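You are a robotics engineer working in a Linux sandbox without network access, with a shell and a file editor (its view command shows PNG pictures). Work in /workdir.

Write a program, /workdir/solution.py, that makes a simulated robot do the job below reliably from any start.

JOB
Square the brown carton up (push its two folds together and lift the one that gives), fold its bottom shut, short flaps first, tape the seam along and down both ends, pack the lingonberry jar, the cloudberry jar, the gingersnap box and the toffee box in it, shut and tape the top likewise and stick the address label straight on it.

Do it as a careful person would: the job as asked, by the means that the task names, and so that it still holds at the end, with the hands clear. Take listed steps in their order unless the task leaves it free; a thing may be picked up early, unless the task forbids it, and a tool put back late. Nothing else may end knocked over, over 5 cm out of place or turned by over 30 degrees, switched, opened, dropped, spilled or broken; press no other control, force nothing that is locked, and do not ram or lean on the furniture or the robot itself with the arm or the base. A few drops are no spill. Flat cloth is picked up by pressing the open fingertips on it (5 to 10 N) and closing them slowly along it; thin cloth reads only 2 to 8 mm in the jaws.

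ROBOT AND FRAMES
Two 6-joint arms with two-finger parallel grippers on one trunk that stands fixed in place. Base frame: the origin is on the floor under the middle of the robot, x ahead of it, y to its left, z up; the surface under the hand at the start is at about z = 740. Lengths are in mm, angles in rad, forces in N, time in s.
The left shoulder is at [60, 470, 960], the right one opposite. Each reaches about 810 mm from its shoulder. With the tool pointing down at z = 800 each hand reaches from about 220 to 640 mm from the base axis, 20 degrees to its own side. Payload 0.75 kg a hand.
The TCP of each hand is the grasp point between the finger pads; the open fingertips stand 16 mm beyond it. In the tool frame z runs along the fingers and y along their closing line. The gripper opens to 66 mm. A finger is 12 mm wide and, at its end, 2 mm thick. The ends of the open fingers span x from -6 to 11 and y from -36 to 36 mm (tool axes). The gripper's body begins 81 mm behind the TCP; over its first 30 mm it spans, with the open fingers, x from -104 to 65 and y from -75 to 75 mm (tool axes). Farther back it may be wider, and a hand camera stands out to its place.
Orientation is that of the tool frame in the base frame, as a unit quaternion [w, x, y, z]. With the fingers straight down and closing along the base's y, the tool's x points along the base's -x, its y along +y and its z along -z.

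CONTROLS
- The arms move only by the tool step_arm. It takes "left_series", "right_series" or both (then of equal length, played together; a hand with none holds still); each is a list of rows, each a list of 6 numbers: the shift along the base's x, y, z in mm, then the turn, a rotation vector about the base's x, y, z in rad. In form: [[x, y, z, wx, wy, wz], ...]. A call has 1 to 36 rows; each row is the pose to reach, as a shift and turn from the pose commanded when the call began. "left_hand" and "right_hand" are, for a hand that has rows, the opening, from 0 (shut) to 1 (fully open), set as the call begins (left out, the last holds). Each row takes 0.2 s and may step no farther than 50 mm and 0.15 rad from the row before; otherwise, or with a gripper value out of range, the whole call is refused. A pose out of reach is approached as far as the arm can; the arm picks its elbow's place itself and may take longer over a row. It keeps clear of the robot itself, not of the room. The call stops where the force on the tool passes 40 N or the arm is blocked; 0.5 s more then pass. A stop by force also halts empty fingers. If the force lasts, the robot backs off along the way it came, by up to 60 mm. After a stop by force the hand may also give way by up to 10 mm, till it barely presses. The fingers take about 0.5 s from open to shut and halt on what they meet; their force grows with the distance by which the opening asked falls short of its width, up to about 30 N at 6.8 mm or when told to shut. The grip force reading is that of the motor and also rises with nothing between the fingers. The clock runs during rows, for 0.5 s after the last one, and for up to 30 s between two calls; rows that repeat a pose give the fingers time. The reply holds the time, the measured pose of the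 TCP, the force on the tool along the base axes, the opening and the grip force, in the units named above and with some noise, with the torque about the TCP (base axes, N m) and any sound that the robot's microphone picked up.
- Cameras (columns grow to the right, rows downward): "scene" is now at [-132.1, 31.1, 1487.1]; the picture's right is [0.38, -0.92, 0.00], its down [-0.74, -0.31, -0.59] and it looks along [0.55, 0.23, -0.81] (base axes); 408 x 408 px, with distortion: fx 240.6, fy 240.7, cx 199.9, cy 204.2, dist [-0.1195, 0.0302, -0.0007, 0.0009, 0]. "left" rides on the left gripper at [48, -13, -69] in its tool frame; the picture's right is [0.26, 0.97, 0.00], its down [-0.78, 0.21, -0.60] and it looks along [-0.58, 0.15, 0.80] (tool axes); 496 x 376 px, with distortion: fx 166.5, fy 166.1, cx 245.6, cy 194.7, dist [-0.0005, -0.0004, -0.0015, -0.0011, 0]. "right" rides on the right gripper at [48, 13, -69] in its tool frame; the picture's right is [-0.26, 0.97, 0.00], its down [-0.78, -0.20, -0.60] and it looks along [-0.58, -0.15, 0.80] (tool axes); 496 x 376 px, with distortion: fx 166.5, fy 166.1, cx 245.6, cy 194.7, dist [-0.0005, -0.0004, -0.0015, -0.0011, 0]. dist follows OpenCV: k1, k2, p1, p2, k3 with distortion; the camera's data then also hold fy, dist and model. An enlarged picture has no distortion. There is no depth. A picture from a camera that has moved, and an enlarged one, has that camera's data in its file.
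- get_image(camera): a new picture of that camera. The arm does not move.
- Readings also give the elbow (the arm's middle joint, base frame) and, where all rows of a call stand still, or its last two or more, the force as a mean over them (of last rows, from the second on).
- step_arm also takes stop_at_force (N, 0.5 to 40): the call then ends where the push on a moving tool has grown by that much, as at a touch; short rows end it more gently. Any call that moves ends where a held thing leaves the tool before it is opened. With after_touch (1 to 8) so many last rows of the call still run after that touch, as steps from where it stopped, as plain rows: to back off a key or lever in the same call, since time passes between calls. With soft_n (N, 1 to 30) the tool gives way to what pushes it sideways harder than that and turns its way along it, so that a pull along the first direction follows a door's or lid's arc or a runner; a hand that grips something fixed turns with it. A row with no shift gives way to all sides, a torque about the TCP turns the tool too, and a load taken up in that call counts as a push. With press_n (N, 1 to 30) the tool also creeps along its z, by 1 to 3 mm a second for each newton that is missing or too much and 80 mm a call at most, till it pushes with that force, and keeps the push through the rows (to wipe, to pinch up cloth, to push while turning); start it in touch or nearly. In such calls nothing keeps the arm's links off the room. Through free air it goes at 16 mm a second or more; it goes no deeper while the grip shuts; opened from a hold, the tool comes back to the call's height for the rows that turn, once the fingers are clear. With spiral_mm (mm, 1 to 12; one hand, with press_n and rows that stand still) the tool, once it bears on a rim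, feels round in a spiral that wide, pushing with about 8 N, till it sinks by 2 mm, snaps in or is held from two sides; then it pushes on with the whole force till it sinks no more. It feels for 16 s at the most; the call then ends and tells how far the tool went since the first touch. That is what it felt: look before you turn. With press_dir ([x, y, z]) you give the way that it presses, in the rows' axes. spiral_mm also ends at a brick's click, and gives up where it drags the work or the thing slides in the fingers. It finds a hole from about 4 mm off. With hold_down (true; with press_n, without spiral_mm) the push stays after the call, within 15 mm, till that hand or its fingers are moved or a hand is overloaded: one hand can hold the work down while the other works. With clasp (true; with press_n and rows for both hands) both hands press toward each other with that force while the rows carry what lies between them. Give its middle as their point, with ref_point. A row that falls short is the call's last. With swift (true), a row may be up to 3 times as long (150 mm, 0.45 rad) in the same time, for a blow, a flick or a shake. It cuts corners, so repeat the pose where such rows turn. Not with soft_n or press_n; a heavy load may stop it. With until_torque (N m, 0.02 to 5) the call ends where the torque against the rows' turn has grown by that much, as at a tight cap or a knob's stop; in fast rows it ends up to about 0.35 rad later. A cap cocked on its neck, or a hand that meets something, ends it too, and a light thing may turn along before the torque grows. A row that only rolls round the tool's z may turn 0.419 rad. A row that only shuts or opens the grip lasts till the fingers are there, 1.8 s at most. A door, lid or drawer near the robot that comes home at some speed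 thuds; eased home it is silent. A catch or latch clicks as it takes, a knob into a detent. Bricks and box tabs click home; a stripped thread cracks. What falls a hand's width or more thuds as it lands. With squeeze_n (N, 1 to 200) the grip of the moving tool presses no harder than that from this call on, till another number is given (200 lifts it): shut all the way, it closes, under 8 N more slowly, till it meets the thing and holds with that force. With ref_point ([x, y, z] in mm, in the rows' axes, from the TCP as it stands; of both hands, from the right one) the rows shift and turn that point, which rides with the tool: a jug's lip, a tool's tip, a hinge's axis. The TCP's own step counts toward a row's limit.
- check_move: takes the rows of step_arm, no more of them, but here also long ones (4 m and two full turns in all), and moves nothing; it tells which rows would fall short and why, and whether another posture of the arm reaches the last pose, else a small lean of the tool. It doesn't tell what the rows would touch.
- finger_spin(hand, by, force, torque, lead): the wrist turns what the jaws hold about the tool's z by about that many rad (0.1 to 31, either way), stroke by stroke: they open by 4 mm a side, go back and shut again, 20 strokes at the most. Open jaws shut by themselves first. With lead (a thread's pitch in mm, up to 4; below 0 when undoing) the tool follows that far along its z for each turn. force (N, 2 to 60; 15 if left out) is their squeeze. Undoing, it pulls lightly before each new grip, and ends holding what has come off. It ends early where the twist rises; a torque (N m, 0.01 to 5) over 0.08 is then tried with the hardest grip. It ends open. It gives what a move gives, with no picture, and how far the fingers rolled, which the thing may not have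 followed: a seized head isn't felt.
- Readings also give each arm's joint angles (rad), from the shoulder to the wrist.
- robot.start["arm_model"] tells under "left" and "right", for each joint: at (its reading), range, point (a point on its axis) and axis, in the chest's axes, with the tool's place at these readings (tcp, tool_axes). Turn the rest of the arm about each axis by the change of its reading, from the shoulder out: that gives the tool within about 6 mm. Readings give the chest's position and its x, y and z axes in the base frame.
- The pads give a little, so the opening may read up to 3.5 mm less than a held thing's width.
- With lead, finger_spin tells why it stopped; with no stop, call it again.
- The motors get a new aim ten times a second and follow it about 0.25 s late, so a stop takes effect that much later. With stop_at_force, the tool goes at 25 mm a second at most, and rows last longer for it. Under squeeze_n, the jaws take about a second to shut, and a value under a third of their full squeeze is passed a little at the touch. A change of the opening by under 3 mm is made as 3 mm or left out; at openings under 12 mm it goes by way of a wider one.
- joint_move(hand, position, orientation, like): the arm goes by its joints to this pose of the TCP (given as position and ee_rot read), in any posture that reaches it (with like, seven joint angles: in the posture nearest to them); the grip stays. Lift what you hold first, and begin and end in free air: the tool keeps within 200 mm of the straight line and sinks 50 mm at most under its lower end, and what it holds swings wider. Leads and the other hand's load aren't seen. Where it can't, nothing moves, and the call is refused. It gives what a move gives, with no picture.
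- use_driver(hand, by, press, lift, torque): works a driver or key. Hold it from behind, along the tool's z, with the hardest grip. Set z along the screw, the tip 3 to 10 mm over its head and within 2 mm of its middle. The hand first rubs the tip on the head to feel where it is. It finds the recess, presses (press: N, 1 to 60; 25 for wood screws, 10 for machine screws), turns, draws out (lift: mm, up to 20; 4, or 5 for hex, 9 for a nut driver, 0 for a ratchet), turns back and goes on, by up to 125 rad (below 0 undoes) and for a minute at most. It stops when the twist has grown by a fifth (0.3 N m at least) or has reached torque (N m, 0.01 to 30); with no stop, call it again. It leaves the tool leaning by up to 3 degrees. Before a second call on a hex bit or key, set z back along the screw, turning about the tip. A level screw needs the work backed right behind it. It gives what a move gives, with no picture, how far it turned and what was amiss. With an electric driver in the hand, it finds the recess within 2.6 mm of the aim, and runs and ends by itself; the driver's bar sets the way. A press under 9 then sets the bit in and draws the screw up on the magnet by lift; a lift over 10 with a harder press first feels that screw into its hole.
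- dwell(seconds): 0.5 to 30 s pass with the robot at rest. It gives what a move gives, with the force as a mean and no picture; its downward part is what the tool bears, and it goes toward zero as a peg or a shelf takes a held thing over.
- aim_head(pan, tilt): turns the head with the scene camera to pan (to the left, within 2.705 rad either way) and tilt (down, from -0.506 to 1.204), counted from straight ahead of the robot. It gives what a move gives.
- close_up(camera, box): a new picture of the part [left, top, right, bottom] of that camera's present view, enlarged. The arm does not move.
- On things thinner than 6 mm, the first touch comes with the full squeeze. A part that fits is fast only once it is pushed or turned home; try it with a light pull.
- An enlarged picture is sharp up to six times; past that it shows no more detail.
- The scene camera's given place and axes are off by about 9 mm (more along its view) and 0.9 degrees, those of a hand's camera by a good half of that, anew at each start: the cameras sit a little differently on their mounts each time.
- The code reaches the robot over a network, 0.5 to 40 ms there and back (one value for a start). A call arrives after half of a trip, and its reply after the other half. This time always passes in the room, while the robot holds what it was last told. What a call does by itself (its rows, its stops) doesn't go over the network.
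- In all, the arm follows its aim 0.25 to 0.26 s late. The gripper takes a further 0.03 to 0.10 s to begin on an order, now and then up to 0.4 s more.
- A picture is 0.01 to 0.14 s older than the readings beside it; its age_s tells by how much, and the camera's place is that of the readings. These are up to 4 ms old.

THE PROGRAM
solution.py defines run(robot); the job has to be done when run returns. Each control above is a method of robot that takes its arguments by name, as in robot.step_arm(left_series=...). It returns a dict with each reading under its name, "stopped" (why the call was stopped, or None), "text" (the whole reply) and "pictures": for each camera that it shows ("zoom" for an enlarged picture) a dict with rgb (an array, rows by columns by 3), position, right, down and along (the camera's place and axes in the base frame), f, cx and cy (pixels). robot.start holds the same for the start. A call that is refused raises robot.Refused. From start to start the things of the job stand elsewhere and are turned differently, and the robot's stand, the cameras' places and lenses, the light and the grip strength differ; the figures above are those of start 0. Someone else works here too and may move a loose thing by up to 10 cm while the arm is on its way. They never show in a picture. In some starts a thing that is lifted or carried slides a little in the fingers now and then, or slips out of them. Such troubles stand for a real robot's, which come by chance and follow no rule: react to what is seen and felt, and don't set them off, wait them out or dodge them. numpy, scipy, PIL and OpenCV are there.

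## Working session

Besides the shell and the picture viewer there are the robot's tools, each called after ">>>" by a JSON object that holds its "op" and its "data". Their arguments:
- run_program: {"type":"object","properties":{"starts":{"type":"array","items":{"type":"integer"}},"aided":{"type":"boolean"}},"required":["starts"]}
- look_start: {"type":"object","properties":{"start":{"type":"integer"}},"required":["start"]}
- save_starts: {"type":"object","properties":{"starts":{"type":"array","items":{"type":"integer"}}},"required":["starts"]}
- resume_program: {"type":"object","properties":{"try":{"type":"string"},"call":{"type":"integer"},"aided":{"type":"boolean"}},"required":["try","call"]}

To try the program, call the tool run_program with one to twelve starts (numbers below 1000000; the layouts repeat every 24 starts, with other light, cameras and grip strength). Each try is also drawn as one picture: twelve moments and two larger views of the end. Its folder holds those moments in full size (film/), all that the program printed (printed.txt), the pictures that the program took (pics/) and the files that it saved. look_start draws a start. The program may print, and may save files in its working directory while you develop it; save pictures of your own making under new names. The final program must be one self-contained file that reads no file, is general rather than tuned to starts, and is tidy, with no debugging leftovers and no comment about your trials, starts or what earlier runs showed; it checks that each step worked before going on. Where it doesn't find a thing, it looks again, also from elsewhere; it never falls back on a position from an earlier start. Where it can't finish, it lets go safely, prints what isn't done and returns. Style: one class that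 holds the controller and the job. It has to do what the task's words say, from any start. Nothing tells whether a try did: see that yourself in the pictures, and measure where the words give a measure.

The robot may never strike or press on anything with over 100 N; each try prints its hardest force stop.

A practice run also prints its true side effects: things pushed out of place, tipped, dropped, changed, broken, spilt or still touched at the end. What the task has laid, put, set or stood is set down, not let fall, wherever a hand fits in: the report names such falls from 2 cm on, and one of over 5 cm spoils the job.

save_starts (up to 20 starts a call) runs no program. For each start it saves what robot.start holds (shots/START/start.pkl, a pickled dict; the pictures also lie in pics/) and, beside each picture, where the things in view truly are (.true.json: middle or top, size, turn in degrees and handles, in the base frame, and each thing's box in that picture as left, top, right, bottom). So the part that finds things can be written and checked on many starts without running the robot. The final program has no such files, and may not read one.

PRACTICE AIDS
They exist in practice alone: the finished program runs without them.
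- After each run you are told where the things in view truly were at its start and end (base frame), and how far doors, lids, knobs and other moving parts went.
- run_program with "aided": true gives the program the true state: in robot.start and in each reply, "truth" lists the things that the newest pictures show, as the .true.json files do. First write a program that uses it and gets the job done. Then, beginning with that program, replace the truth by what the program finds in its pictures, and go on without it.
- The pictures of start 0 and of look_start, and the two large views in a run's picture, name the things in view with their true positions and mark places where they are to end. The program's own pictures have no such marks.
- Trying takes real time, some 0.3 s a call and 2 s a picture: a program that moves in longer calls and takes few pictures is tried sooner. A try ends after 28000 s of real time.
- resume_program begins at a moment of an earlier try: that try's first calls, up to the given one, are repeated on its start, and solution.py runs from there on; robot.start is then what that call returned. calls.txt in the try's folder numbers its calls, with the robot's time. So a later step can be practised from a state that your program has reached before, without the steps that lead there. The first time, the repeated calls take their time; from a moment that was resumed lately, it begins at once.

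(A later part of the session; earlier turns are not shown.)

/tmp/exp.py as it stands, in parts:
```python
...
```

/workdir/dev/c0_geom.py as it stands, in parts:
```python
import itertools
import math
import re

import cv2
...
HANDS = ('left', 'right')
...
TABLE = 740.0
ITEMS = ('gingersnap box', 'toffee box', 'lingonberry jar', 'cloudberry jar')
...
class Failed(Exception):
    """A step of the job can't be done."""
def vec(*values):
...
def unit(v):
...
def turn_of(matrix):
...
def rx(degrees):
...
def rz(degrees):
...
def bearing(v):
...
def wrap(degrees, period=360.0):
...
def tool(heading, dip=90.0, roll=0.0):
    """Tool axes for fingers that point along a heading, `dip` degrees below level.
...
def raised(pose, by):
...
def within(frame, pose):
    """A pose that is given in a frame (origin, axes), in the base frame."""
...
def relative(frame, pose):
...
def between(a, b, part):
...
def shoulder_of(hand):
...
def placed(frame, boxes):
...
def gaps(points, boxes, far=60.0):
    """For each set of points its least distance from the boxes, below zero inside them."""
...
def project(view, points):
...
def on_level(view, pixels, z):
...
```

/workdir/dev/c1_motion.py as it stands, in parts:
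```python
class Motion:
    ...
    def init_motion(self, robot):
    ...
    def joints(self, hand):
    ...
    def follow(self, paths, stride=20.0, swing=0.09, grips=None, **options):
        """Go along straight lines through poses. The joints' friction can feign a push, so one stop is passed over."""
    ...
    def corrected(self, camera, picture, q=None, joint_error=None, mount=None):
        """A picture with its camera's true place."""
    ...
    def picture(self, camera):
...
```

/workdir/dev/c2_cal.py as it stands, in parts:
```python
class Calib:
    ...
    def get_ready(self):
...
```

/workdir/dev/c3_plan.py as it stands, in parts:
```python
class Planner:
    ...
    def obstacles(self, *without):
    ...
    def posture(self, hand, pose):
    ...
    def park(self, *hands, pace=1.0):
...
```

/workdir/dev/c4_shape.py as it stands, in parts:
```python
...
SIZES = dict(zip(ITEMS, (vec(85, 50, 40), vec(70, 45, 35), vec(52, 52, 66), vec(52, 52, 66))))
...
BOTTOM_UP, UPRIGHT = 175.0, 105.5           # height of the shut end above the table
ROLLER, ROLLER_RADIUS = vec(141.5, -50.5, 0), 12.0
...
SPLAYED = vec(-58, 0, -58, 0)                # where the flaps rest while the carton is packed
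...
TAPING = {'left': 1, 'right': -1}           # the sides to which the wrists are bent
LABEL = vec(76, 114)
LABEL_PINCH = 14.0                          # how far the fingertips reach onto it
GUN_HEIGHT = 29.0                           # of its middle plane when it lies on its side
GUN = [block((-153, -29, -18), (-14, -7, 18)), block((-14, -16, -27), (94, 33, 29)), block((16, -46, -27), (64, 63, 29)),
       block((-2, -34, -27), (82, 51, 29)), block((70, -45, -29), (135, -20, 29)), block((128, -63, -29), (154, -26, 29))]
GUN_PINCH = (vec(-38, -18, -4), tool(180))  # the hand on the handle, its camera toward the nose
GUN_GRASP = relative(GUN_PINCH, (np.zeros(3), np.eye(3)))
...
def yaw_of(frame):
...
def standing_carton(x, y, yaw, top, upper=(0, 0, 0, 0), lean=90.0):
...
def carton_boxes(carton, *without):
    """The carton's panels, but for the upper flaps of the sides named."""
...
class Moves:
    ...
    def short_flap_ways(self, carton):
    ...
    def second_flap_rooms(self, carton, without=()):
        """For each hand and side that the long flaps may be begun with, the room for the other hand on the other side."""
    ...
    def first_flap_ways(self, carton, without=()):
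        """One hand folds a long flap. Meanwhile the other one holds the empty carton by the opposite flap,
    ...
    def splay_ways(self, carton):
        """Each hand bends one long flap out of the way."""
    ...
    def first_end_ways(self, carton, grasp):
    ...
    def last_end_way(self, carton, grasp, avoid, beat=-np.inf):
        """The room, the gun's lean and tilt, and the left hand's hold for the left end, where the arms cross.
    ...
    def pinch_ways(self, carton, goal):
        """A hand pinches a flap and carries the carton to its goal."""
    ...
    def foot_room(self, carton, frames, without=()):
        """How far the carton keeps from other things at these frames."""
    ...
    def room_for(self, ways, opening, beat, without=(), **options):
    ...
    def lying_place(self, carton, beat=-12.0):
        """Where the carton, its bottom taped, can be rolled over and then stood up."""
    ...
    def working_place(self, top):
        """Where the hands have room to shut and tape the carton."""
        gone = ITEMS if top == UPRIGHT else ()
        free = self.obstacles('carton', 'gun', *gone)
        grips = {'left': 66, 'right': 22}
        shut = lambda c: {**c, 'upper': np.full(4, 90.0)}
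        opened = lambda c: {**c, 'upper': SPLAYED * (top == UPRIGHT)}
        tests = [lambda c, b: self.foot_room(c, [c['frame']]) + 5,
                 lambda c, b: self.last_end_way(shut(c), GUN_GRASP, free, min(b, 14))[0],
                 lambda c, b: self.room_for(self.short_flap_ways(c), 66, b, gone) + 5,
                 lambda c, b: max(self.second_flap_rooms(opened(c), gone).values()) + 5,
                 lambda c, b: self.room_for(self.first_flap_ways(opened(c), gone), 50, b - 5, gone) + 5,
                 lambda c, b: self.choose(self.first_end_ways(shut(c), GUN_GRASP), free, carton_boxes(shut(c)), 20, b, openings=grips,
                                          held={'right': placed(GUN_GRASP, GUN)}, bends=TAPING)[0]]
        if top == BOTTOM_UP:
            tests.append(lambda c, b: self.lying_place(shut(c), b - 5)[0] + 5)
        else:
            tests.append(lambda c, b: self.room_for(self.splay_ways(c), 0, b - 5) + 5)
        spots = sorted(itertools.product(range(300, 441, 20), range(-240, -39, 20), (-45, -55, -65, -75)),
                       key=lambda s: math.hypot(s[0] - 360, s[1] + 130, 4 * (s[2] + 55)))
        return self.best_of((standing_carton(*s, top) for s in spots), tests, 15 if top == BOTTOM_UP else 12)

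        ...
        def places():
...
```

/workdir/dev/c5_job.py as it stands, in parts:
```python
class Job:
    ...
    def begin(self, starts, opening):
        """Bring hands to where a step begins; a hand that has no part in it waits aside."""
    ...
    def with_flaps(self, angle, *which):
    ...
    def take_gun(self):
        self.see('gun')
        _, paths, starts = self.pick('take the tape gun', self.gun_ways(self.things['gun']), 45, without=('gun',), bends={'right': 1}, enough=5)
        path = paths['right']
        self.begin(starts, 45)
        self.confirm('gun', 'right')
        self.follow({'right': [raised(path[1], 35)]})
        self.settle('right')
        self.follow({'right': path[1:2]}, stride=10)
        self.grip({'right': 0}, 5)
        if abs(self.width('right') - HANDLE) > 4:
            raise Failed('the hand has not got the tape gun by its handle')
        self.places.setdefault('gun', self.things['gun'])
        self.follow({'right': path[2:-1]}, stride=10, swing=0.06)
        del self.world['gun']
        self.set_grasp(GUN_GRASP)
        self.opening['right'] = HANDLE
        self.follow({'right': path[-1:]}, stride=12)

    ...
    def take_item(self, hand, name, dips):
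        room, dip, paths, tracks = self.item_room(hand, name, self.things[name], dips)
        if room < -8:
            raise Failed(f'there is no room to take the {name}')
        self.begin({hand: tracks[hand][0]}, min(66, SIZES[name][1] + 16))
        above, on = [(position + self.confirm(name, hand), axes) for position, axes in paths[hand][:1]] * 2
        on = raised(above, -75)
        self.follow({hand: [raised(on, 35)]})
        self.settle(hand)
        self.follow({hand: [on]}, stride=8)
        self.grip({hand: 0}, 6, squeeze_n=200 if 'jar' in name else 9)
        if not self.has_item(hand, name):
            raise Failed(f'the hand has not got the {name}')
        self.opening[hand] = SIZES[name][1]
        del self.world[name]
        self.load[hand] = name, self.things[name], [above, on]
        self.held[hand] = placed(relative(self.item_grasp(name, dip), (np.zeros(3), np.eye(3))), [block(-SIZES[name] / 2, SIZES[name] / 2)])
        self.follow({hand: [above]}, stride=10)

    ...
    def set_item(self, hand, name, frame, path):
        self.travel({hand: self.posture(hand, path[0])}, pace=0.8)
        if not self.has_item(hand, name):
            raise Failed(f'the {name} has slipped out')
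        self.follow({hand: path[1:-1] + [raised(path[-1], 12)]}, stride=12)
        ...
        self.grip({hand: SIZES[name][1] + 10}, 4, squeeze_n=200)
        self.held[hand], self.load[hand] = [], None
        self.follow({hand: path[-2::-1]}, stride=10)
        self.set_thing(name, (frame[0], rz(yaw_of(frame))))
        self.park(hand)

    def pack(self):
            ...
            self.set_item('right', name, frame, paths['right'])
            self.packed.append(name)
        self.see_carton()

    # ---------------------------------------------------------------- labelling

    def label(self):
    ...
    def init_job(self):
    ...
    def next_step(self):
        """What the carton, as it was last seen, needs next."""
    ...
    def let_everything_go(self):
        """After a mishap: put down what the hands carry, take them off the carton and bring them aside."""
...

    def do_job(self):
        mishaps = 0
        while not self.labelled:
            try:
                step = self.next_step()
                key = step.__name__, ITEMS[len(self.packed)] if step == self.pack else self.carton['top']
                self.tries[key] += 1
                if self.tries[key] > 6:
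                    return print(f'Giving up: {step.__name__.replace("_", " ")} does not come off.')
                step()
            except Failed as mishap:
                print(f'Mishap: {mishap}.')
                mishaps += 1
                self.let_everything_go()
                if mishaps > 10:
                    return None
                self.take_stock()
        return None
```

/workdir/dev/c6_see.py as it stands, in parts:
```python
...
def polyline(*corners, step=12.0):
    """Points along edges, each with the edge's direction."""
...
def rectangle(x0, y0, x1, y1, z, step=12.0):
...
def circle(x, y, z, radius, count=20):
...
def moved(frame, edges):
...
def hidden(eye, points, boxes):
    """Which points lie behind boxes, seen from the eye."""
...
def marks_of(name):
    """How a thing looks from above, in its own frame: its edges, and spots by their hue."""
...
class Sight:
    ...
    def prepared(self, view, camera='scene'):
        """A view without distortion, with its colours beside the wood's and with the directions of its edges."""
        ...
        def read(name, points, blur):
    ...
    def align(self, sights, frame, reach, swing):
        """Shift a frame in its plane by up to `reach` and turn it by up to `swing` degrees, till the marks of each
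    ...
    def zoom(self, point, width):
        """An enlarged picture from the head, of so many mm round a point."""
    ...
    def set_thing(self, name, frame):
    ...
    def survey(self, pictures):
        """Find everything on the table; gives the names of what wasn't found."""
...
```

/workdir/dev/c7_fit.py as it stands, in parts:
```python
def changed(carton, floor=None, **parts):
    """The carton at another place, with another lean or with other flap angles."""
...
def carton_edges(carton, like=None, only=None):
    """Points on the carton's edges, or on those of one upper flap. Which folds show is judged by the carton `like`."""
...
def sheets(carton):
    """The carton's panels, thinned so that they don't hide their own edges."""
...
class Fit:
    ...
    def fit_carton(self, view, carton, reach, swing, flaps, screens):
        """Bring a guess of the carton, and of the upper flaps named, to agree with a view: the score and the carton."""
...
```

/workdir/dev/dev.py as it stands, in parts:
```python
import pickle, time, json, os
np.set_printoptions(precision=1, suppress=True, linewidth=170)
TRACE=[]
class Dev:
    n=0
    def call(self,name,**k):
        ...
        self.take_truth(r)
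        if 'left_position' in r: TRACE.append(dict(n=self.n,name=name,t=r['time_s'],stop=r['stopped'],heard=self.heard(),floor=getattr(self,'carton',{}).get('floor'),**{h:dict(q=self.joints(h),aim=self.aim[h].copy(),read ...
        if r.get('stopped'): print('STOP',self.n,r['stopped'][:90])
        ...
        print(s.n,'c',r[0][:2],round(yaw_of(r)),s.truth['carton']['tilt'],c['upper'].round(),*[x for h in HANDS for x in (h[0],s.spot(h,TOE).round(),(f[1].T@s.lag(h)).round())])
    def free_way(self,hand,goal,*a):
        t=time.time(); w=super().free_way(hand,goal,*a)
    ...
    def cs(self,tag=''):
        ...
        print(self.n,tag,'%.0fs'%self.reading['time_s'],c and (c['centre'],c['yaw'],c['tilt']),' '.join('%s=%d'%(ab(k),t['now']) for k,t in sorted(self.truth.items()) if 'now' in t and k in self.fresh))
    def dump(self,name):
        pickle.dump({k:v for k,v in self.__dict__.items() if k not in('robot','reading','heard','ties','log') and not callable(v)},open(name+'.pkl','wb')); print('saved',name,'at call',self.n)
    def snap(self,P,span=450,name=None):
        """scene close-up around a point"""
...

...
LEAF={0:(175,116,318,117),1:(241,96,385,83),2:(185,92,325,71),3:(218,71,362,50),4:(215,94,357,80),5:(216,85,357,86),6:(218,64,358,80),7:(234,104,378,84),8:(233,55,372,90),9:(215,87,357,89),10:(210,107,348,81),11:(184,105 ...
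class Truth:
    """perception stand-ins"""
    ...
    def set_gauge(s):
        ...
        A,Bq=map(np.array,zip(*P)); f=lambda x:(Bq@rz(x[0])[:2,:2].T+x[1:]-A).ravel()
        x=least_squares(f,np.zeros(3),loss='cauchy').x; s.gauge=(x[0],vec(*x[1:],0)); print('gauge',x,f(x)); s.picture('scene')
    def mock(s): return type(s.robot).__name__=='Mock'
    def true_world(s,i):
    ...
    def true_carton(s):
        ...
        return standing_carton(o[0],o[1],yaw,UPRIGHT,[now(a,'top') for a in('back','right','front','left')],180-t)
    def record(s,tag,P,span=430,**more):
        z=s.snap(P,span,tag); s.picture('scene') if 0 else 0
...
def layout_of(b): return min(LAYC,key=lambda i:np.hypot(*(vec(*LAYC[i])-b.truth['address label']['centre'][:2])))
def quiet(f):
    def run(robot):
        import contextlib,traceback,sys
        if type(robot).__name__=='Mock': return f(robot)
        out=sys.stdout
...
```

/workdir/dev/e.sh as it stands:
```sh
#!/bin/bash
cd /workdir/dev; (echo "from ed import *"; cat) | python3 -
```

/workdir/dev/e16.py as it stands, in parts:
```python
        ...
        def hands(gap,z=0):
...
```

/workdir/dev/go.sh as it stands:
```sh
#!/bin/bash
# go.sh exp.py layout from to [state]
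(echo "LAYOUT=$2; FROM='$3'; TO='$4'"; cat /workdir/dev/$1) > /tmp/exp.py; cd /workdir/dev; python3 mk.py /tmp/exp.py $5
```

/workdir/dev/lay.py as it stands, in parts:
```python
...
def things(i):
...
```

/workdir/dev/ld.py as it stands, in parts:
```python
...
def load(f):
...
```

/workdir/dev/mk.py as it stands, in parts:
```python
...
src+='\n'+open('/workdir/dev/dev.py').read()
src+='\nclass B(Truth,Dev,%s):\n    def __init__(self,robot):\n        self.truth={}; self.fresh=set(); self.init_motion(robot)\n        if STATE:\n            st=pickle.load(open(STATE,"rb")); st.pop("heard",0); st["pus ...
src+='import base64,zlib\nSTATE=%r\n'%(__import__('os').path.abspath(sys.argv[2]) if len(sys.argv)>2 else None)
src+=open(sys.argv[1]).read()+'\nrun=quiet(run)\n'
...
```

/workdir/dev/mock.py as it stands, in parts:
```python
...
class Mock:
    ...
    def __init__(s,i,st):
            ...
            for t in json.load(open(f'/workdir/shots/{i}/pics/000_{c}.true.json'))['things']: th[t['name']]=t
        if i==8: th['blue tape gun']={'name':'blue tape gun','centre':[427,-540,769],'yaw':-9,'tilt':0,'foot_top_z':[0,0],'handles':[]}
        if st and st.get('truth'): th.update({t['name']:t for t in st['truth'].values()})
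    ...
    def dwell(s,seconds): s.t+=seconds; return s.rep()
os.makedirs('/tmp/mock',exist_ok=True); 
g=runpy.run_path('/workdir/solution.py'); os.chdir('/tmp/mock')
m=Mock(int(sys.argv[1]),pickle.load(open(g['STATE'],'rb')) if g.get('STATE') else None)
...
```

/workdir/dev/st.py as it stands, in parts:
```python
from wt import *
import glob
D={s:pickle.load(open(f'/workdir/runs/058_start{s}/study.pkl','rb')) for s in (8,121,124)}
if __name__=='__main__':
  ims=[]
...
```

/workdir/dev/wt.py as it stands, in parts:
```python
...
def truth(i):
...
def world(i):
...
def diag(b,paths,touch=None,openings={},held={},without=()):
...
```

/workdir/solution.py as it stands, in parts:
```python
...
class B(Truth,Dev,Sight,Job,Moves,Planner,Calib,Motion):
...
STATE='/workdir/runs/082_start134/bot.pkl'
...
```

```bash
cd /workdir/dev; cat > c8_look.py <<'EOF'

def leaning(carton):
    """What may have become of a carton that was to be squared up."""
    return [changed(carton, lean=lean) for lean in (2, 20, 35, 50, 65, 88)]


def open_flaps(carton):
    """The upper flaps whose angles can be seen."""
    if carton['top'] is None or min(carton['upper']) > 75:
        return ()
    return (0, 2) if carton['upper'][0] > 30 else (0, 2, 1, 3)


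class Checks:
    PINCH = GUN_PINCH[0], rx(90)        # the gun can slide and swivel in this plane between the jaws
    GUN_EDGES = np.concatenate([circle(40, 8.5, 24.5, 55, 60), circle(40, 8.5, 26, 37.5, 60), polyline((-153, -26, 15), (-153, -10, 15), step=2),
                                *[polyline((-45, y, 13), (-149, y, 13), step=9) for y in (-29, -7)]])

    # ------------------------------------------------------ looking and checking

    def look(self, point, width):
        return self.prepared(self.corrected('scene', self.zoom(point, width)))

    def look_by(self, hand):
        return self.prepared(self.corrected(hand, self.picture(hand)), hand)

    def views_from_above(self, point):
        """Pictures from the hands: over a point, and then over the rest of the table."""
        spots = sorted(itertools.product((430,), range(-600, 601, 240)), key=lambda s: abs(s[1] - point[1]))
        for x, y in [(np.clip(point[0], 300, 560), point[1]), *spots]:
            hand = 'left' if y > 0 else 'right'
            with contextlib.suppress(Failed):
                pose = vec(x, y, TABLE + 260), tool(bearing(vec(x, y, 0) - shoulder_of(hand)), 80)
                self.begin({hand: self.posture(hand, pose)}, 66)
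                yield self.look_by(hand)

    def set_carton(self, carton):
        self.carton = carton
        self.world['carton'] = carton_boxes(carton)

    def set_grasp(self, grasp):
        self.grasp = grasp
        self.held['right'] = [] if grasp is None else placed(grasp, GUN)

    def see_carton(self, *others):
        """Find the carton, which is about as it is thought to be, or else as in one of the other guesses."""
        guesses, screens = [self.carton, *others], self.screens()
        for width, reach, swing in ((450, 40, 12), (800, 170, 40), (1300, 400, 90)):
            view, found = self.look(guesses[0]['frame'][0], width), []
            for guess in guesses:
                found.append(self.fit_carton(view, guess, reach, swing, open_flaps(guess), screens))
                if found[-1][0] > 0.5:
                    break
            score, carton = max(found, key=lambda f: f[0])
            if width > 450 or np.linalg.norm(carton['frame'][0] - guesses[0]['frame'][0]) > 70:
                score, carton = self.fit_carton(self.look(carton['frame'][0], 450), carton, 15, 5, open_flaps(carton), screens)
            self.note_carton(width, score, carton, found)
            if score > 0.37:
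                return self.set_carton(changed(carton, lean=max(carton['lean'], 1.5)))
        raise Failed('the carton is not to be seen')

    def carton_fit(self, view, carton, reach, swing):
        """The score and floor frame of the carton, as far as the arms let it be seen; None if they hide it."""
        edges = carton_edges(carton)
        edges = edges[~hidden(view['position'], edges[:, :3], self.screens() + sheets(carton))]
        if len(edges) < 50:
            return None
        return self.align([(view, (moved(relative(carton['floor'], (np.zeros(3), np.eye(3))), edges), {}))], carton['floor'], reach, swing)

    def confirm_carton(self):
        """With the hands near the carton, check that it still is where it was seen."""
        view = self.look(self.carton['frame'][0], 520)
        found = self.carton_fit(view, self.carton, 6, 2)
        self.note_confirm(view, found)
        if found and found[0] < 0.3 and self.carton_fit(view, self.carton, 110, 25)[0] > found[0] + 0.1:
            raise Failed('the carton has been moved')

    def has_opened(self):
        view = self.look(self.carton['frame'][0], 450)
        scores = [(self.carton_fit(view, changed(self.carton, lean=lean), (50, 15), 6) or (0,))[0] for lean in (2, 20, 27, 34, 41)]
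        self.note_opened(view, scores)
        return np.argmax(scores) > 0

    def seek(self, view, name, frame, reach):
        """The score and frame of a thing near a frame; a jar isn't sought where the other one stands."""
        if 'jar' in name:
            twin = self.things[ITEMS[5 - ITEMS.index(name)]][0]
            lid = project(view, circle(*twin[:2], twin[2] + 33, 25)[:, :3]).clip(-2000, 2000).astype(np.int32)
            view = {**view, 'layers': {}, **{k: cv2.fillConvexPoly(view[k].copy(), lid, (0, 0, 0)) for k in ('colours', 'edges')}}
        return self.align([(view, marks_of(name))], frame, reach, 0 if 'jar' in name else min(90, 6 + reach / 3))

    def see(self, name):
        """Look for a thing where it was, then farther round, and then with the hands."""
        def views():
            for width, reach in ((260, 15), (600, 150), (1400, 600)):
                yield self.look(old[0], width + 2 * size), reach
            for view in self.views_from_above(old[0]):
                yield view, 220
            self.park(*HANDS)

        old = self.things[name]
        size = np.abs(marks_of(name)[0][:, :2]).max()
        for view, reach in views():
            middle = old[0] if reach != 220 else on_level(view, (view['cx'], view['cy']), old[0][2])[0]
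            score, frame = self.seek(view, name, (middle, old[1]), reach)
            if name in ITEMS:
                level = TABLE + 8 * (gaps(vec(*frame[0][:2], TABLE + 4)[None, None], self.world.get('board', []))[0] < 0)
                frame = on_level(view, project(view, frame[0]), level + SIZES[name][2] / 2)[0], frame[1]
            if reach > 15:
                score, frame = self.seek(view if reach == 220 else self.look(frame[0], 260 + 2 * size), name, frame, 12)
            self.note_thing(name, 'see%d' % reach, view, score, frame)
            if score > 0.45:
                return self.set_thing(name, frame)
        raise Failed(f'the {name} is not to be seen')

    def confirm(self, name, hand=None):
        """With a hand near a thing, check that it still is where it was seen; gives the small shift that is left."""
        old = self.things[name]
        view = self.look_by(hand) if hand else self.look(old[0], 400)
        score, frame = self.seek(view, name, old, 10)
        self.note_thing(name, 'confirm', view, score, frame)
        if score > 0.4:
            return frame[0] - old[0]
        if hand:
            self.confirm(name)
        elif self.seek(view, name, old, 120)[0] > max(0.4, score + 0.1):
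            raise Failed(f'the {name} has been moved')
        return np.zeros(3)

    def see_grasp(self, from_head=False):
        """See how the tape gun lies in the hand."""
        if self.width('right') < HANDLE - 8:
            raise Failed('the tape gun has slipped out')
        gun, back = within(self.pose('right'), self.grasp), relative(self.PINCH, (np.zeros(3), np.eye(3)))
        view, edges = self.look_by('right'), moved(back, self.GUN_EDGES)
        points = moved(gun, self.GUN_EDGES)[:, :3]
        shown = (project(view, points).min(axis=1) > 5) & ((points - view['position']) @ view['along'] > 10)
        sights = [(view, (edges[shown], {}))] + ([(self.look(gun[0], 400), (edges, {}))] if from_head else [])
        for swing in (20, 50):
            score, frame = self.align(sights, within(gun, self.PINCH), (16, 10), swing)
            self.note_grasp(score, relative(self.pose('right'), within(frame, back)), view)
            if score > 0.38:
                return self.set_grasp(relative(self.pose('right'), within(frame, back)))
        return None

    def is_taped(self):
        """Whether the flaps are shut, and the tape lies along the seam and down the left end."""
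        top, view = self.carton['top'], self.look(self.carton['frame'][0], 380)
        self.note_tape(view)
        return min(self.carton['upper']) > 75

    def find_label(self):
        view = self.look(self.carton['frame'][0], 380)
        marks = rectangle(-57, -38, 57, 38, 0, 8), {'white': rectangle(-53, -34, 53, 34, 0, 20)}
        score, frame = self.align([(view, marks)], within(self.carton['floor'], (vec(0, LABEL_PLACE, UPRIGHT), np.eye(3))), 45, 30)
        self.note_label(view, score, frame)
        return score > 0.45

    def take_stock(self):
        """After a mishap: see where everything is now, and plan anew round what has moved."""
        before = {**self.things, 'carton': self.carton['floor']}
        flat = self.carton['top'] is None and not self.taped
        self.see_carton(*(leaning(self.carton) if flat else [self.with_flaps(a, 0, 2) for a in (0, 48)] + [self.with_flaps(90, *range(4))]))
        for name in ('gun', 'label', *ITEMS[len(self.packed):]):
            with contextlib.suppress(Failed):
                self.see(name)
        for name, frame in {**self.things, 'carton': self.carton['floor']}.items():
            if np.linalg.norm(frame[0] - before[name][0]) > 15:
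                self.places = {k: v for k, v in self.places.items() if k == 'gun' or (k != 'flat' and name == 'carton')}
EOF
./e.sh <<'EOF'
sub('c0_geom.py',"import itertools\nimport math\nimport re\n","import collections\nimport contextlib\nimport itertools\nimport math\n")
sub('c4_shape.py',"LABEL = vec(76, 114)\n","FLAT = 12.0                                 # the lean up to which the carton counts as flat\nHANDLE = 22.0                               # the width of the tape gun's handle\nLABEL = vec(76, 114)\nLABEL_PLACE = -26.0                         # how far from the seam its middle goes\n")
sub('c5_job.py',"""        above, on = [(position + self.confirm(name, hand), axes) for position, axes in paths[hand][:1]] * 2
        on = raised(above, -75)
""","""        shift = self.confirm(name, hand)
        above, on = [(position + shift, axes) for position, axes in paths[hand]]
""")
sub('c5_job.py',"""        path = paths['right']
        self.begin(starts, 45)
        self.confirm('gun', 'right')
""","""        self.begin(starts, 45)
        self.confirm('gun', 'right')
        path = paths['right']
""")
sub('c5_job.py',"""        self.held[hand], self.load[hand] = [], None
        self.follow({hand: path[-2::-1]}, stride=10)
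        self.set_thing(name, (frame[0], rz(yaw_of(frame))))
""","""        self.held[hand], self.load[hand] = [], None
        self.follow({hand: path[-2::-1]}, stride=10)
        self.set_thing(name, (frame[0], rz(yaw_of(frame))))
        self.note_set(hand, name)
""")
sub('c5_job.py',"""            self.packed.append(name)
        self.see_carton()
""","""            self.packed.append(name)
        self.see_carton()
        if len(self.packed) == len(ITEMS):
            self.world = {k: v for k, v in self.world.items() if k not in ITEMS}
""")
between('c5_job.py',"    def do_job(self):","        mishaps = 0","    def do_job(self):\n")
s=open('c5_job.py').read()
s=s[:s.index("    def do_job(self):")]+'''    def do_job(self):
        mishaps = 0
        while not self.labelled:
            try:
                step = self.next_step()
                key = step.__name__, ITEMS[len(self.packed)] if step == self.pack else self.carton['top']
                self.tries[key] += 1
                if self.tries[key] > 6:
                    break
                step()
            except Failed as mishap:
                print(f'Mishap: {mishap}.')
                mishaps += 1
                self.let_everything_go()
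                if mishaps > 10:
                    break
                self.take_stock()

    def undone(self):
        steps = {'square the carton up': self.taped or (self.carton and self.carton['lean'] > 74), 'shut and tape the bottom': BOTTOM_UP in self.taped,
                 **{f'pack the {name}': name in self.packed for name in ITEMS},
                 'shut and tape the top': UPRIGHT in self.taped, 'stick the label on': self.labelled}
        return [step for step, done in steps.items() if not done]

    def run(self):
        try:
            self.get_ready()
            self.do_job()
        except Failed as mishap:
            print(f'Giving up: {mishap}.')
        with contextlib.suppress(Failed):
            self.park(*HANDS)
        print('Not done: ' + ', '.join(self.undone()) + '.' if self.undone() else 'The carton is packed, taped and labelled.')
'''
open('c5_job.py','w').write(s)
EOF
grep -n "re\.\(search\|match\|findall\)" c*.py
```

```text
(no output)
```

```bash
cd /workdir/dev; cp dev.py old/dev_old.py; python3 - <<'EOF'
s=open('dev.py').read()
def cut(a,b):
    i=s.index(a); j=s.index(b,i); return s[i:j]
new="import pickle, time, json, os\nnp.set_printoptions(precision=1, suppress=True, linewidth=170)\nTRACE=[]\n"
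new+=cut("class Dev:","    slow=0").replace("getattr(self,'carton',{}).get('floor')","(self.carton or {}).get('floor')")
new+=cut("    def free_way","    def cs(")
new+=cut("    def dump","    def snap")
new+=cut("LEAF=","class Truth")
new+=cut("class Truth","    def record")
new+='''    def record(s,tag,view,**more):
        if s.mock(): return
        view={k:v for k,v in view.items() if k not in('colours','edges','layers')}
        cv2.imwrite('s%03d_%s.png'%(s.n,tag),view['rgb'][...,::-1])
        pickle.dump(dict(tag=tag,view=view,**more,things=dict(s.things),held=dict(s.held),wood=s.wood,truth={k:dict(v) for k,v in s.truth.items()},fresh=set(s.fresh),prior=s.carton,q={h:s.joints(h) for h in HANDS},open={h:s.width(h) for h in HANDS},grasp=s.grasp,world=dict(s.world)),open('d%03d_%s.pkl'%(s.n,tag),'wb'))
    def off(s,c):
        if 'carton' not in s.fresh: return ''
        t=s.true_carton(); r=relative(t['floor'],c['floor'])
        return ' err %s %.0f tilt %d lean %.0f %s'%(r[0][:2].round(),yaw_of(r),s.truth['carton']['tilt'],t['lean'],t['upper'].round())
    def look(s,point,width):
        s.last=super().look(point,width); return s.last
    def note_carton(s,width,score,c,found):
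        s.record('carton',s.last)
        print(s.n,'%.0fs carton'%s.reading['time_s'],width,'%.2f'%score,c['floor'][0][:2].round(),round(yaw_of(c['floor'])),'lean %.0f'%c['lean'],c['upper'].round(),'|'+s.off(c))
    def note_confirm(s,view,found):
        s.record('confirm',view)
        if not found or found[0]<0.42: print(s.n,'  confirm',found and '%.2f'%found[0],s.off(s.carton))
    def note_opened(s,view,scores):
        s.record('up',view); print(s.n,'  opened',np.round(scores,2).tolist(),s.off(s.carton))
    def note_thing(s,name,tag,view,score,frame):
        s.record('thing',view,name=name,how=tag); k={'label':'address label','gun':'blue tape gun'}.get(name,name); t=s.truth.get(k) if k in s.fresh else None
        if 'jar' in k and t: t=min([s.truth[j] for j in ITEMS[2:] if j in s.truth],key=lambda t:np.linalg.norm(frame[0]-t['centre']))
        print(s.n,'  ',tag,name[:6],'%.2f'%score,frame[0][:2].round(),*([(frame[0]-t['centre']).round(),'' if 'jar' in k else round(wrap(yaw_of(frame)-t['yaw'],180)),'tilt',t['tilt']] if t else []))
    def note_set(s,hand,name):
        if s.mock(): return
        s.record('set',s.look_by(hand),name=name,hand=hand); t=s.truth.get(name)
        if 'jar' in name and t: t=min([s.truth[j] for j in ITEMS[2:] if j in s.truth],key=lambda t:np.linalg.norm(s.things[name][0]-t['centre']))
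        if t: print(s.n,'   set',name[:6],hand,relative(s.carton['floor'],(vec(*t['centre']),np.eye(3)))[0].round(),round(t['yaw']-yaw_of(s.carton['floor'])),'tilt',t['tilt'])
    def true_grasp(s):
        g=s.truth.get('blue tape gun')
        if not g or not g.get('handles') or 'blue tape gun' not in s.fresh: return None
        C=vec(*g['centre']); d=unit(vec(*g['handles'][0])-C); p,R=s.pose('right'); y=R@GUN_GRASP[1][:,1]
        z=unit(np.cross(-d,y)); G=np.column_stack([-d,np.cross(z,-d),z])@rz(-math.degrees(math.atan2(18,94)))
        return relative((p,R),(C,G))
    def note_grasp(s,score,g,view):
        t=s.true_grasp(); s.record('grasp2',view,true=t); rl=lambda g:g[0]+g[1]@ROLLER
        print(s.n,'  grasp %.2f'%score,'turn %.0f'%np.degrees(turn_of(g[1]@GUN_GRASP[1].T))[1],'err',t and (rl(g)-rl(t)).round(),'w',s.width('right'))
    def note_tape(s,view): s.record('tape',view)
    def note_label(s,view,score,frame):
        s.record('label',view); t=s.truth.get('address label'); r=relative(s.carton['floor'],frame)
        print(s.n,'  label %.2f'%score,r[0].round(),round(yaw_of(r)),t and (relative(s.carton['floor'],(vec(*t['centre']),np.eye(3)))[0].round(),round(t['yaw']-yaw_of(s.carton['floor'])),t['tilt']))
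    def pick(s,what,ways,grips,touch=(),without=(),**options):
        choose=s.choose; got=[]
        def spy(*a,**k): got.append(choose(*a,**k)); return got[-1]
        s.choose=spy
        try: return super().pick(what,ways,grips,touch,without,**options)
        finally:
            del s.choose
            if got and got[-1][0]<9: print('   pick',what,'%.0f'%got[-1][0],str(got[-1][1])[:70])
    def next_step(s):
        t=time.process_time(); f=super().next_step(); s.dump('at%03d'%s.n)
        print('== %d %s %.0fs cpu %.0f'%(s.n,f.__name__,s.reading['time_s'],time.process_time()),*(['plan %.0f'%(time.process_time()-t)] if time.process_time()-t>5 else []))
        if (f.__name__,s.carton['top'])==UNTIL or f.__name__==UNTIL: raise KeyError('until')
        return f
    def let_everything_go(s):
        if not s.mock(): s.record('mishap',s.look(s.carton['frame'][0],600))
        s.mishaps=getattr(s,'mishaps',0)+1
        if s.mishaps>MISHAPS: raise KeyError('mishaps')
        return super().let_everything_go()
    def get_ready(s):
        if STATE: return
        if s.mock():
            s.overview=s.picture('scene'); s.true_world(layout_of(s)); s.set_carton(s.true_carton()); return
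        super().get_ready()
        if s.truth: s.set_gauge()
class Mocked:
    def __getattribute__(s,name):
        if name in MOCKED and type(object.__getattribute__(s,'robot')).__name__=='Mock': return lambda *a:MOCKED[name]
        return object.__getattribute__(s,name)
    def width(s,hand):
        return HANDLE if s.mock() and hand=='right' and s.opening[hand] in(0,HANDLE) else super().width(hand)
MOCKED=dict(see_carton=None,confirm_carton=None,has_opened=True,see=None,confirm=np.zeros(3),see_grasp=None,is_taped=True,find_label=True,has_item=True,take_stock=None)
UNTIL=None; MISHAPS=2
'''
new+=s[s.index("LAYC="):]
new=new.replace("; print('saved',name,'at call',self.n)","").replace("'ties','log')","'ties','log','last','choose')").replace("s.gauge=(x[0],vec(*x[1:],0)); print('gauge',x,f(x)); s.picture('scene')","s.gauge=(x[0],vec(*x[1:],0))")
open('dev.py','w').write(new)
m=open('mk.py').read()
m=m.replace("class B(Truth,Dev,","class B(Mocked,Truth,Dev,").replace("self.init_motion(robot)\\n","self.robot=robot; self.init_motion(robot); self.init_job()\\n")
open('mk.py','w').write(m)
open('f1.py','w').write("def run(robot):\n    B(robot).run()\n")
open('go.sh','w').write('''#!/bin/bash
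# go.sh 'python settings' [state] [exp.py]
(echo "$1"; cat /workdir/dev/${3:-f1.py}) > /tmp/exp.py; cd /workdir/dev; python3 mk.py /tmp/exp.py $2
''')
EOF
./go.sh ''; time python3 mock.py 8 v
```

```text
== 1 drag 0s cpu 3
== 15 square_up 24s cpu 3
== 46 stand_up 74s cpu 4
== 54 stand_up 93s cpu 110
   pick carry the carton -15 4
Mishap: there is no room to carry the carton.
== 61 stand_up 102s cpu 110
   pick carry the carton -15 4
Mishap: there is no room to carry the carton.
== 68 stand_up 111s cpu 110
   pick carry the carton -15 4
Mishap: there is no room to carry the carton.
Traceback (most recent call last):
  File "/workdir/solution.py", line 1887, in do_job
    step()
    ~~~~^^
  File "/workdir/solution.py", line 1520, in stand_up
    _, paths, starts = self.pick('carry the carton', self.pinch_ways(before, goal), 30)
                       ~~~~~~~~~^^^^^^^^^^^^^^^^^^^^^^^^^^^^^^^^^^^^^^^^^^^^^^^^^^^^^^^
  File "/workdir/solution.py", line 2502, in pick
    try: return super().pick(what,ways,grips,touch,without,**options)
                ~~~~~~~~~~~~^^^^^^^^^^^^^^^^^^^^^^^^^^^^^^^^^^^^^^^^^
  File "/workdir/solution.py", line 1374, in pick
    raise Failed(f'there is no room to {what}')
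<run_path>.Failed: there is no room to carry the carton

During handling of the above exception, another exception occurred:

Traceback (most recent call last):
  File "/workdir/solution.py", line 2535, in run
    if type(robot).__name__=='Mock': return f(robot)
                                            ~^^^^^^^
  File "/workdir/solution.py", line 2556, in run
    B(robot).run()
    ~~~~~~~~~~~~^^
  File "/workdir/solution.py", line 1905, in run
    self.do_job()
    ~~~~~~~~~~~^^
  File "/workdir/solution.py", line 1891, in do_job
    self.let_everything_go()
    ~~~~~~~~~~~~~~~~~~~~~~^^
  File "/workdir/solution.py", line 2514, in let_everything_go
    if s.mishaps>MISHAPS: raise KeyError('mishaps')
                          ^^^^^^^^^^^^^^^^^^^^^^^^^
KeyError: 'mishaps'

real	1m50.648s
user	1m50.050s
sys	0m0.119s
```

```bash
cd /workdir/dev; sed -n '/def carry/,/def roll_over/p' old_c5.txt | head -70; cat > /tmp/a.py <<'EOF'
from wt import *
b=world(8); st=pickle.load(open('/tmp/mock/at054.pkl','rb')); b.__dict__.update(st)
g=b.places[BOTTOM_UP]; c=b.carton; print(c['floor'][0],yaw_of(c['floor']),g['floor'][0],yaw_of(g['floor']))
for k,p in b.pinch_ways(c,g): print(k,diag(b,p,[],{h:30 for h in HANDS},without=('carton',)))
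EOF
cp /tmp/a.py a_.py; python3 a_.py
```

```text
    def carry(self, goal):
        _, paths, starts = self.pick('carry the carton', self.pinch_ways(self.carton, goal), 30)
        (hand, path), = paths.items()
        self.begin(starts, 30)
        self.settle(hand)
        self.follow({hand: path[1:2]}, stride=8)
        self.grip({hand: 0})
        self.follow({hand: path[2:-2]}, stride=15)
        self.follow({hand: path[-2:-1]}, stride=4)
        self.grip({hand: 30})
        self.follow({hand: path[-1:]}, stride=12)
        self.set_carton(goal)
        self.park(hand)
        self.see_carton()

    def stand_up(self, top):
        room, goal = self.working_place(top)
        print('working place', round(room), goal['floor'][0], yaw_of(goal['floor']))
        place = self.turning_place(self.carton, top)[1]
        if place is not self.carton:
            self.carry(place)
        if min(self.carrying_room(self.carton, goal),
               self.room_for(self.pinch_ways(self.carton, goal), 30, 0)) < 6:
            self.carry(self.standing_place(self.carton, top)[1])
        self.carry(goal)

    def fold_short_flaps(self):
        top = self.carton['top']
        keys, _, starts = self.pick('fold the short flaps', self.short_flap_ways(self.carton), 66)

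        def at(*angles):
            return [{h: self.at_short_flap(h, top, a, *keys[h]) for h in HANDS} for a in angles]

        self.begin(starts, 66)
        self.work(at(-25))
        self.work(at(*range(-15, 121, 15)), stride=10)
        self.work(at(135, 145, 155, 163) if top == BOTTOM_UP else at(135, 144), stride=4)
        self.call('dwell', seconds=4)
        self.work(at(125, 105, 80, 50), stride=12)
        self.rise(HANDS, 50)
        self.carton['upper'][[1, 3]] = 90
        self.see_carton()

    def fold_long_flaps(self):
        empty = self.carton['top'] == BOTTOM_UP
        (first, side, *key), paths, starts = self.pick('fold a long flap', self.first_flap_ways(self.carton), 50, carton_boxes(self.carton, *SIDES))
        second = OTHER[first]
        self.travel(starts, {first: ASTRIDE * empty, second: 30 if empty else 66})
        self.follow({h: p[1:2] for h, p in paths.items()}, stride=10)
        if empty:
            self.grip({second: 0})
        self.probe('held')
        self.follow({first: paths[first][2:]}, stride=8)
        self.bear({first: -14 * UP})
        if empty:
            self.grip({second: 30})
        self.follow({second: paths[second][:1]}, stride=12)
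        self.carton['upper'][1 + side] = 90
        self.set_carton(self.carton)
        self.world['arm'] = self.arm_boxes(first, self.aim[first])
        _, path, starts = self.pick('fold the other long flap', self.long_flap_ways(self.carton, second, -side), 0, enough=10)
        del self.world['arm']
        paths.update(path)
        self.travel(starts, {second: 0})
        self.follow({second: paths[second][1:]}, stride=8)
        self.bear({second: -8 * UP})
        self.bear(dict.fromkeys(HANDS))
        self.follow({h: [p[-1], p[-2], p[-4], raised(p[-5], 10), raised(p[-5], 50)] for h, p in paths.items()}, stride=12)
        self.carton['upper'][[0, 2]] = 50
        self.set_carton(self.carton)
[ 300.  -134.1  740. ] -90.0 [440. -80. 740.] -45.0
0 r+ room -73@14/15 q[ 39  56  13  21 111 -88]
1 r+ room -71@14/15 q[ 35  58  13  37 110 -87]
2 r+ room -75@14/15 q[ 44  55  13   5 111 -89]
3 l+ room -65@0/15 q[ 59  56  13  10  94 -29]
4 l+ room -15@3/15 q[ 57  60  13  18  76 -32]
5 l+ room -119@0/15 q[ 62  56  13   2 106 -27]
```

```bash
cd /workdir/dev; cat > q5.py <<'EOF'
from wt import *
from multiprocessing import Pool
import time
def tests(self,top):
    gone = ITEMS if top == UPRIGHT else ()
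    free = self.obstacles('carton', 'gun', *gone)
    grips = {'left': 66, 'right': 22}
    shut = lambda c: {**c, 'upper': np.full(4, 90.0)}
    opened = lambda c: {**c, 'upper': SPLAYED * (top == UPRIGHT)}
    T = [lambda c, b: self.room_for(self.pinch_ways(c,c),30,b),
             lambda c, b: self.last_end_way(shut(c), GUN_GRASP, free, min(b, 14))[0],
             lambda c, b: self.room_for(self.short_flap_ways(c), 66, b, gone) + 5,
             lambda c, b: max(self.second_flap_rooms(opened(c), gone).values()) + 5,
             lambda c, b: self.room_for(self.first_flap_ways(opened(c), gone), 50, b - 5, gone) + 5,
             lambda c, b: self.choose(self.first_end_ways(shut(c), GUN_GRASP), free, carton_boxes(shut(c)), 20, b, openings=grips,
                                      held={'right': placed(GUN_GRASP, GUN)}, bends=TAPING)[0]]
    if top == BOTTOM_UP: T.append(lambda c, b: self.lying_place(shut(c), b - 5)[0] + 5)
    else: T.append(lambda c, b: self.room_for(self.splay_ways(c), 0, b - 5) + 5)
    return T
def f(a):
    top,s=a; b=world(8); b.world={}; out=[]; tt=[]
    for t in tests(b,top):
        t0=time.process_time(); out.append(t(standing_carton(*s,top),-10)); tt.append(time.process_time()-t0)
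        if out[-1]<-5: break
    return a,out,tt
if __name__=='__main__':
    J=[(top,s) for top in (BOTTOM_UP,UPRIGHT) for s in itertools.product(range(300,441,35),range(-240,-39,50),(-45,-60,-75))]
    with Pool(2) as p: R=p.map(f,J,4)
    pickle.dump(R,open('q5.pkl','wb'))
    for top in (BOTTOM_UP,UPRIGHT):
        print(top,'cpu',np.mean([r[2] for r in R if r[0][0]==top and len(r[2])==7],0).round(2).tolist())
        for yaw in (-45,-60,-75):
            print('yaw',yaw)
            for x in range(440,299,-35): print(x,' '.join('%4d/%d'%(min(r[1]),np.argmin(r[1])) for y in range(-40,-241,-50) for r in R if r[0]==(top,(x,y,yaw))))
EOF
time python3 q5.py
```

```text
175.0 cpu [0.0, 0.05, 0.01, 0.04, 0.08, 0.02, 1.99]
yaw -45
440   -5/2   -2/0  -10/0  -10/0  -10/1
405   10/2    7/0  -10/0    3/5  -10/1
370   15/6   14/0    4/0    2/6  -10/5
335   15/6   15/6   11/6    5/6  -10/5
300    8/6    8/6    8/6    8/6  -10/5
yaw -60
440  -10/1  -10/0  -10/0   -7/1  -10/1
405  -10/1    0/0    5/0   -6/1  -10/1
370  -10/1    5/1   14/1   -6/4   -8/1
335  -10/1    4/1   14/6    8/4   -7/1
300  -10/1    3/1   14/6    9/6   -7/4
yaw -75
440  -10/0   -7/0   -9/1   -7/1  -10/1
405  -10/1  -10/1   -6/1   -7/1  -10/1
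370  -10/1  -10/1   -5/1   -2/1  -10/1
335  -10/1  -10/1   -4/1    4/1   -7/1
300  -10/1  -10/1   -4/1    6/1   -7/1
105.5 cpu [0.0, 0.06, 0.01, 0.04, 0.09, 0.02, 0.02]
yaw -45
440    6/2    7/0  -10/0  -10/6  -10/1
405    7/1    7/1    4/0  -10/6   -9/1
370    7/1    7/1    7/1    1/6   -7/1
335    7/1    7/1    7/1    7/1  -10/5
300   -1/1   -1/1   -1/1   -1/1  -10/6
yaw -60
440  -10/1    0/0   -3/6   -7/1  -10/1
405  -10/1    0/1    7/6  -10/6  -10/1
370  -10/1    1/1    8/1  -10/6   -8/1
335  -10/1    2/1    7/1    5/6   -7/1
300  -10/1    2/1    7/1    7/1  -10/6
yaw -75
440  -10/1  -10/1   -9/1   -7/1  -10/1
405  -10/1  -10/1   -4/1  -10/6  -10/1
370  -10/1  -10/1   -2/1   -6/6   -9/1
335  -10/1  -10/1   -4/1    3/1   -9/1
300  -10/1  -10/1   -8/5   -8/5   -7/1
real	0m43.713s
user	1m24.876s
sys	0m0.916s
```

```bash
cd /workdir/dev; ./e.sh <<'EOF'
sub('c4_shape.py',"""        tests = [lambda c, b: self.foot_room(c, [c['frame']]) + 5,
""","""        tests = [lambda c, b: self.foot_room(c, [c['frame']]) + 5,
                 lambda c, b: self.room_for(self.pinch_ways(c, c), 30, b - 5) + 5,
""")
sub('c4_shape.py',"range(300, 441, 20), range(-240, -39, 20), (-45, -55, -65, -75)),","range(300, 421, 20), range(-220, -39, 20), (-42, -50, -58, -66)),")
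sub('c4_shape.py',"4 * (s[2] + 55)))","4 * (s[2] + 50)))")
sub('c4_shape.py',"tests, 15 if top == BOTTOM_UP else 12)","tests, 11 if top == BOTTOM_UP else 6.5)")
sub('mock.py',"""        if i==8: th['blue tape gun']""","""        import glob
        for f in glob.glob(f'/workdir/runs/*_start{96+i}/survey.pkl')[:1]: th.update({t['name']:t for t in pickle.load(open(f,'rb'))['truth'].values()})
        if 'blue tape gun' not in th and i==8: th['blue tape gun']""")
sub('mock.py',"os.makedirs('/tmp/mock',exist_ok=True); ","D='/tmp/mock/'+sys.argv[1]; os.makedirs(D,exist_ok=True)")
sub('mock.py',"os.chdir('/tmp/mock')","os.chdir(D)")
EOF
rm -rf /tmp/mock; ls /workdir/runs/*/survey.pkl | wc -l; ./go.sh ''; (time python3 mock.py 8 v > /tmp/m8.txt 2>&1 &  python3 mock.py 5 v > /tmp/m5.txt 2>&1; wait); tail -40 /tmp/m8.txt | cut -c1-200;  tail -40 /tmp/m5.txt | cut -c1-200
```

```text
24
== 1 drag 0s cpu 3
== 15 square_up 24s cpu 4
== 46 stand_up 74s cpu 4
== 54 stand_up 93s cpu 34
== 62 fold_short_flaps 110s cpu 34
== 70 fold_long_flaps 134s cpu 34
   pick fold a long flap 6 ('left', 1, 0, 40)
== 83 tape 167s cpu 34
   pick take the tape gun 7 (6, 0)
   pick put the tape gun back 7 (6, 0)
== 138 roll_over 316s cpu 37
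   pick turn the carton over 9 {'left': (10, 12), 'right': (90, 33)}
== 166 stand_up 367s cpu 42
== 174 splay 391s cpu 43
== 180 pack 412s cpu 43
== 192 pack 442s cpu 44
== 203 pack 472s cpu 45
== 215 pack 500s cpu 45
== 226 pack 531s cpu 46
== 237 pack 553s cpu 46
== 248 pack 581s cpu 46
== 259 pack 603s cpu 47
== 270 fold_short_flaps 631s cpu 47
== 278 fold_long_flaps 654s cpu 47
== 289 tape 692s cpu 48
   pick take the tape gun 7 (6, 0)
   pick put the tape gun back 7 (6, 0)
== 345 label 843s cpu 50
The carton is packed, taped and labelled.
 mock ok, 940 s
== 1 drag 0s cpu 4
== 15 square_up 24s cpu 4
== 46 stand_up 73s cpu 5
== 54 stand_up 92s cpu 8
== 62 fold_short_flaps 110s cpu 8
== 70 fold_long_flaps 134s cpu 8
== 83 tape 168s cpu 9
== 138 roll_over 317s cpu 11
   pick turn the carton over 9 {'left': (10, 24), 'right': (90, 33)}
== 166 stand_up 369s cpu 14
== 174 splay 393s cpu 15
== 180 pack 415s cpu 15
== 192 pack 444s cpu 16
== 203 pack 473s cpu 16
== 215 pack 502s cpu 16
== 226 pack 532s cpu 17
== 237 pack 555s cpu 17
== 248 pack 583s cpu 18
== 259 pack 605s cpu 18
== 270 fold_short_flaps 633s cpu 18
== 278 fold_long_flaps 656s cpu 18
== 289 tape 693s cpu 19
== 345 label 843s cpu 21
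The carton is packed, taped and labelled.
 mock ok, 924 s
real	0m51.251s
user	0m50.609s
sys	0m0.051s
```

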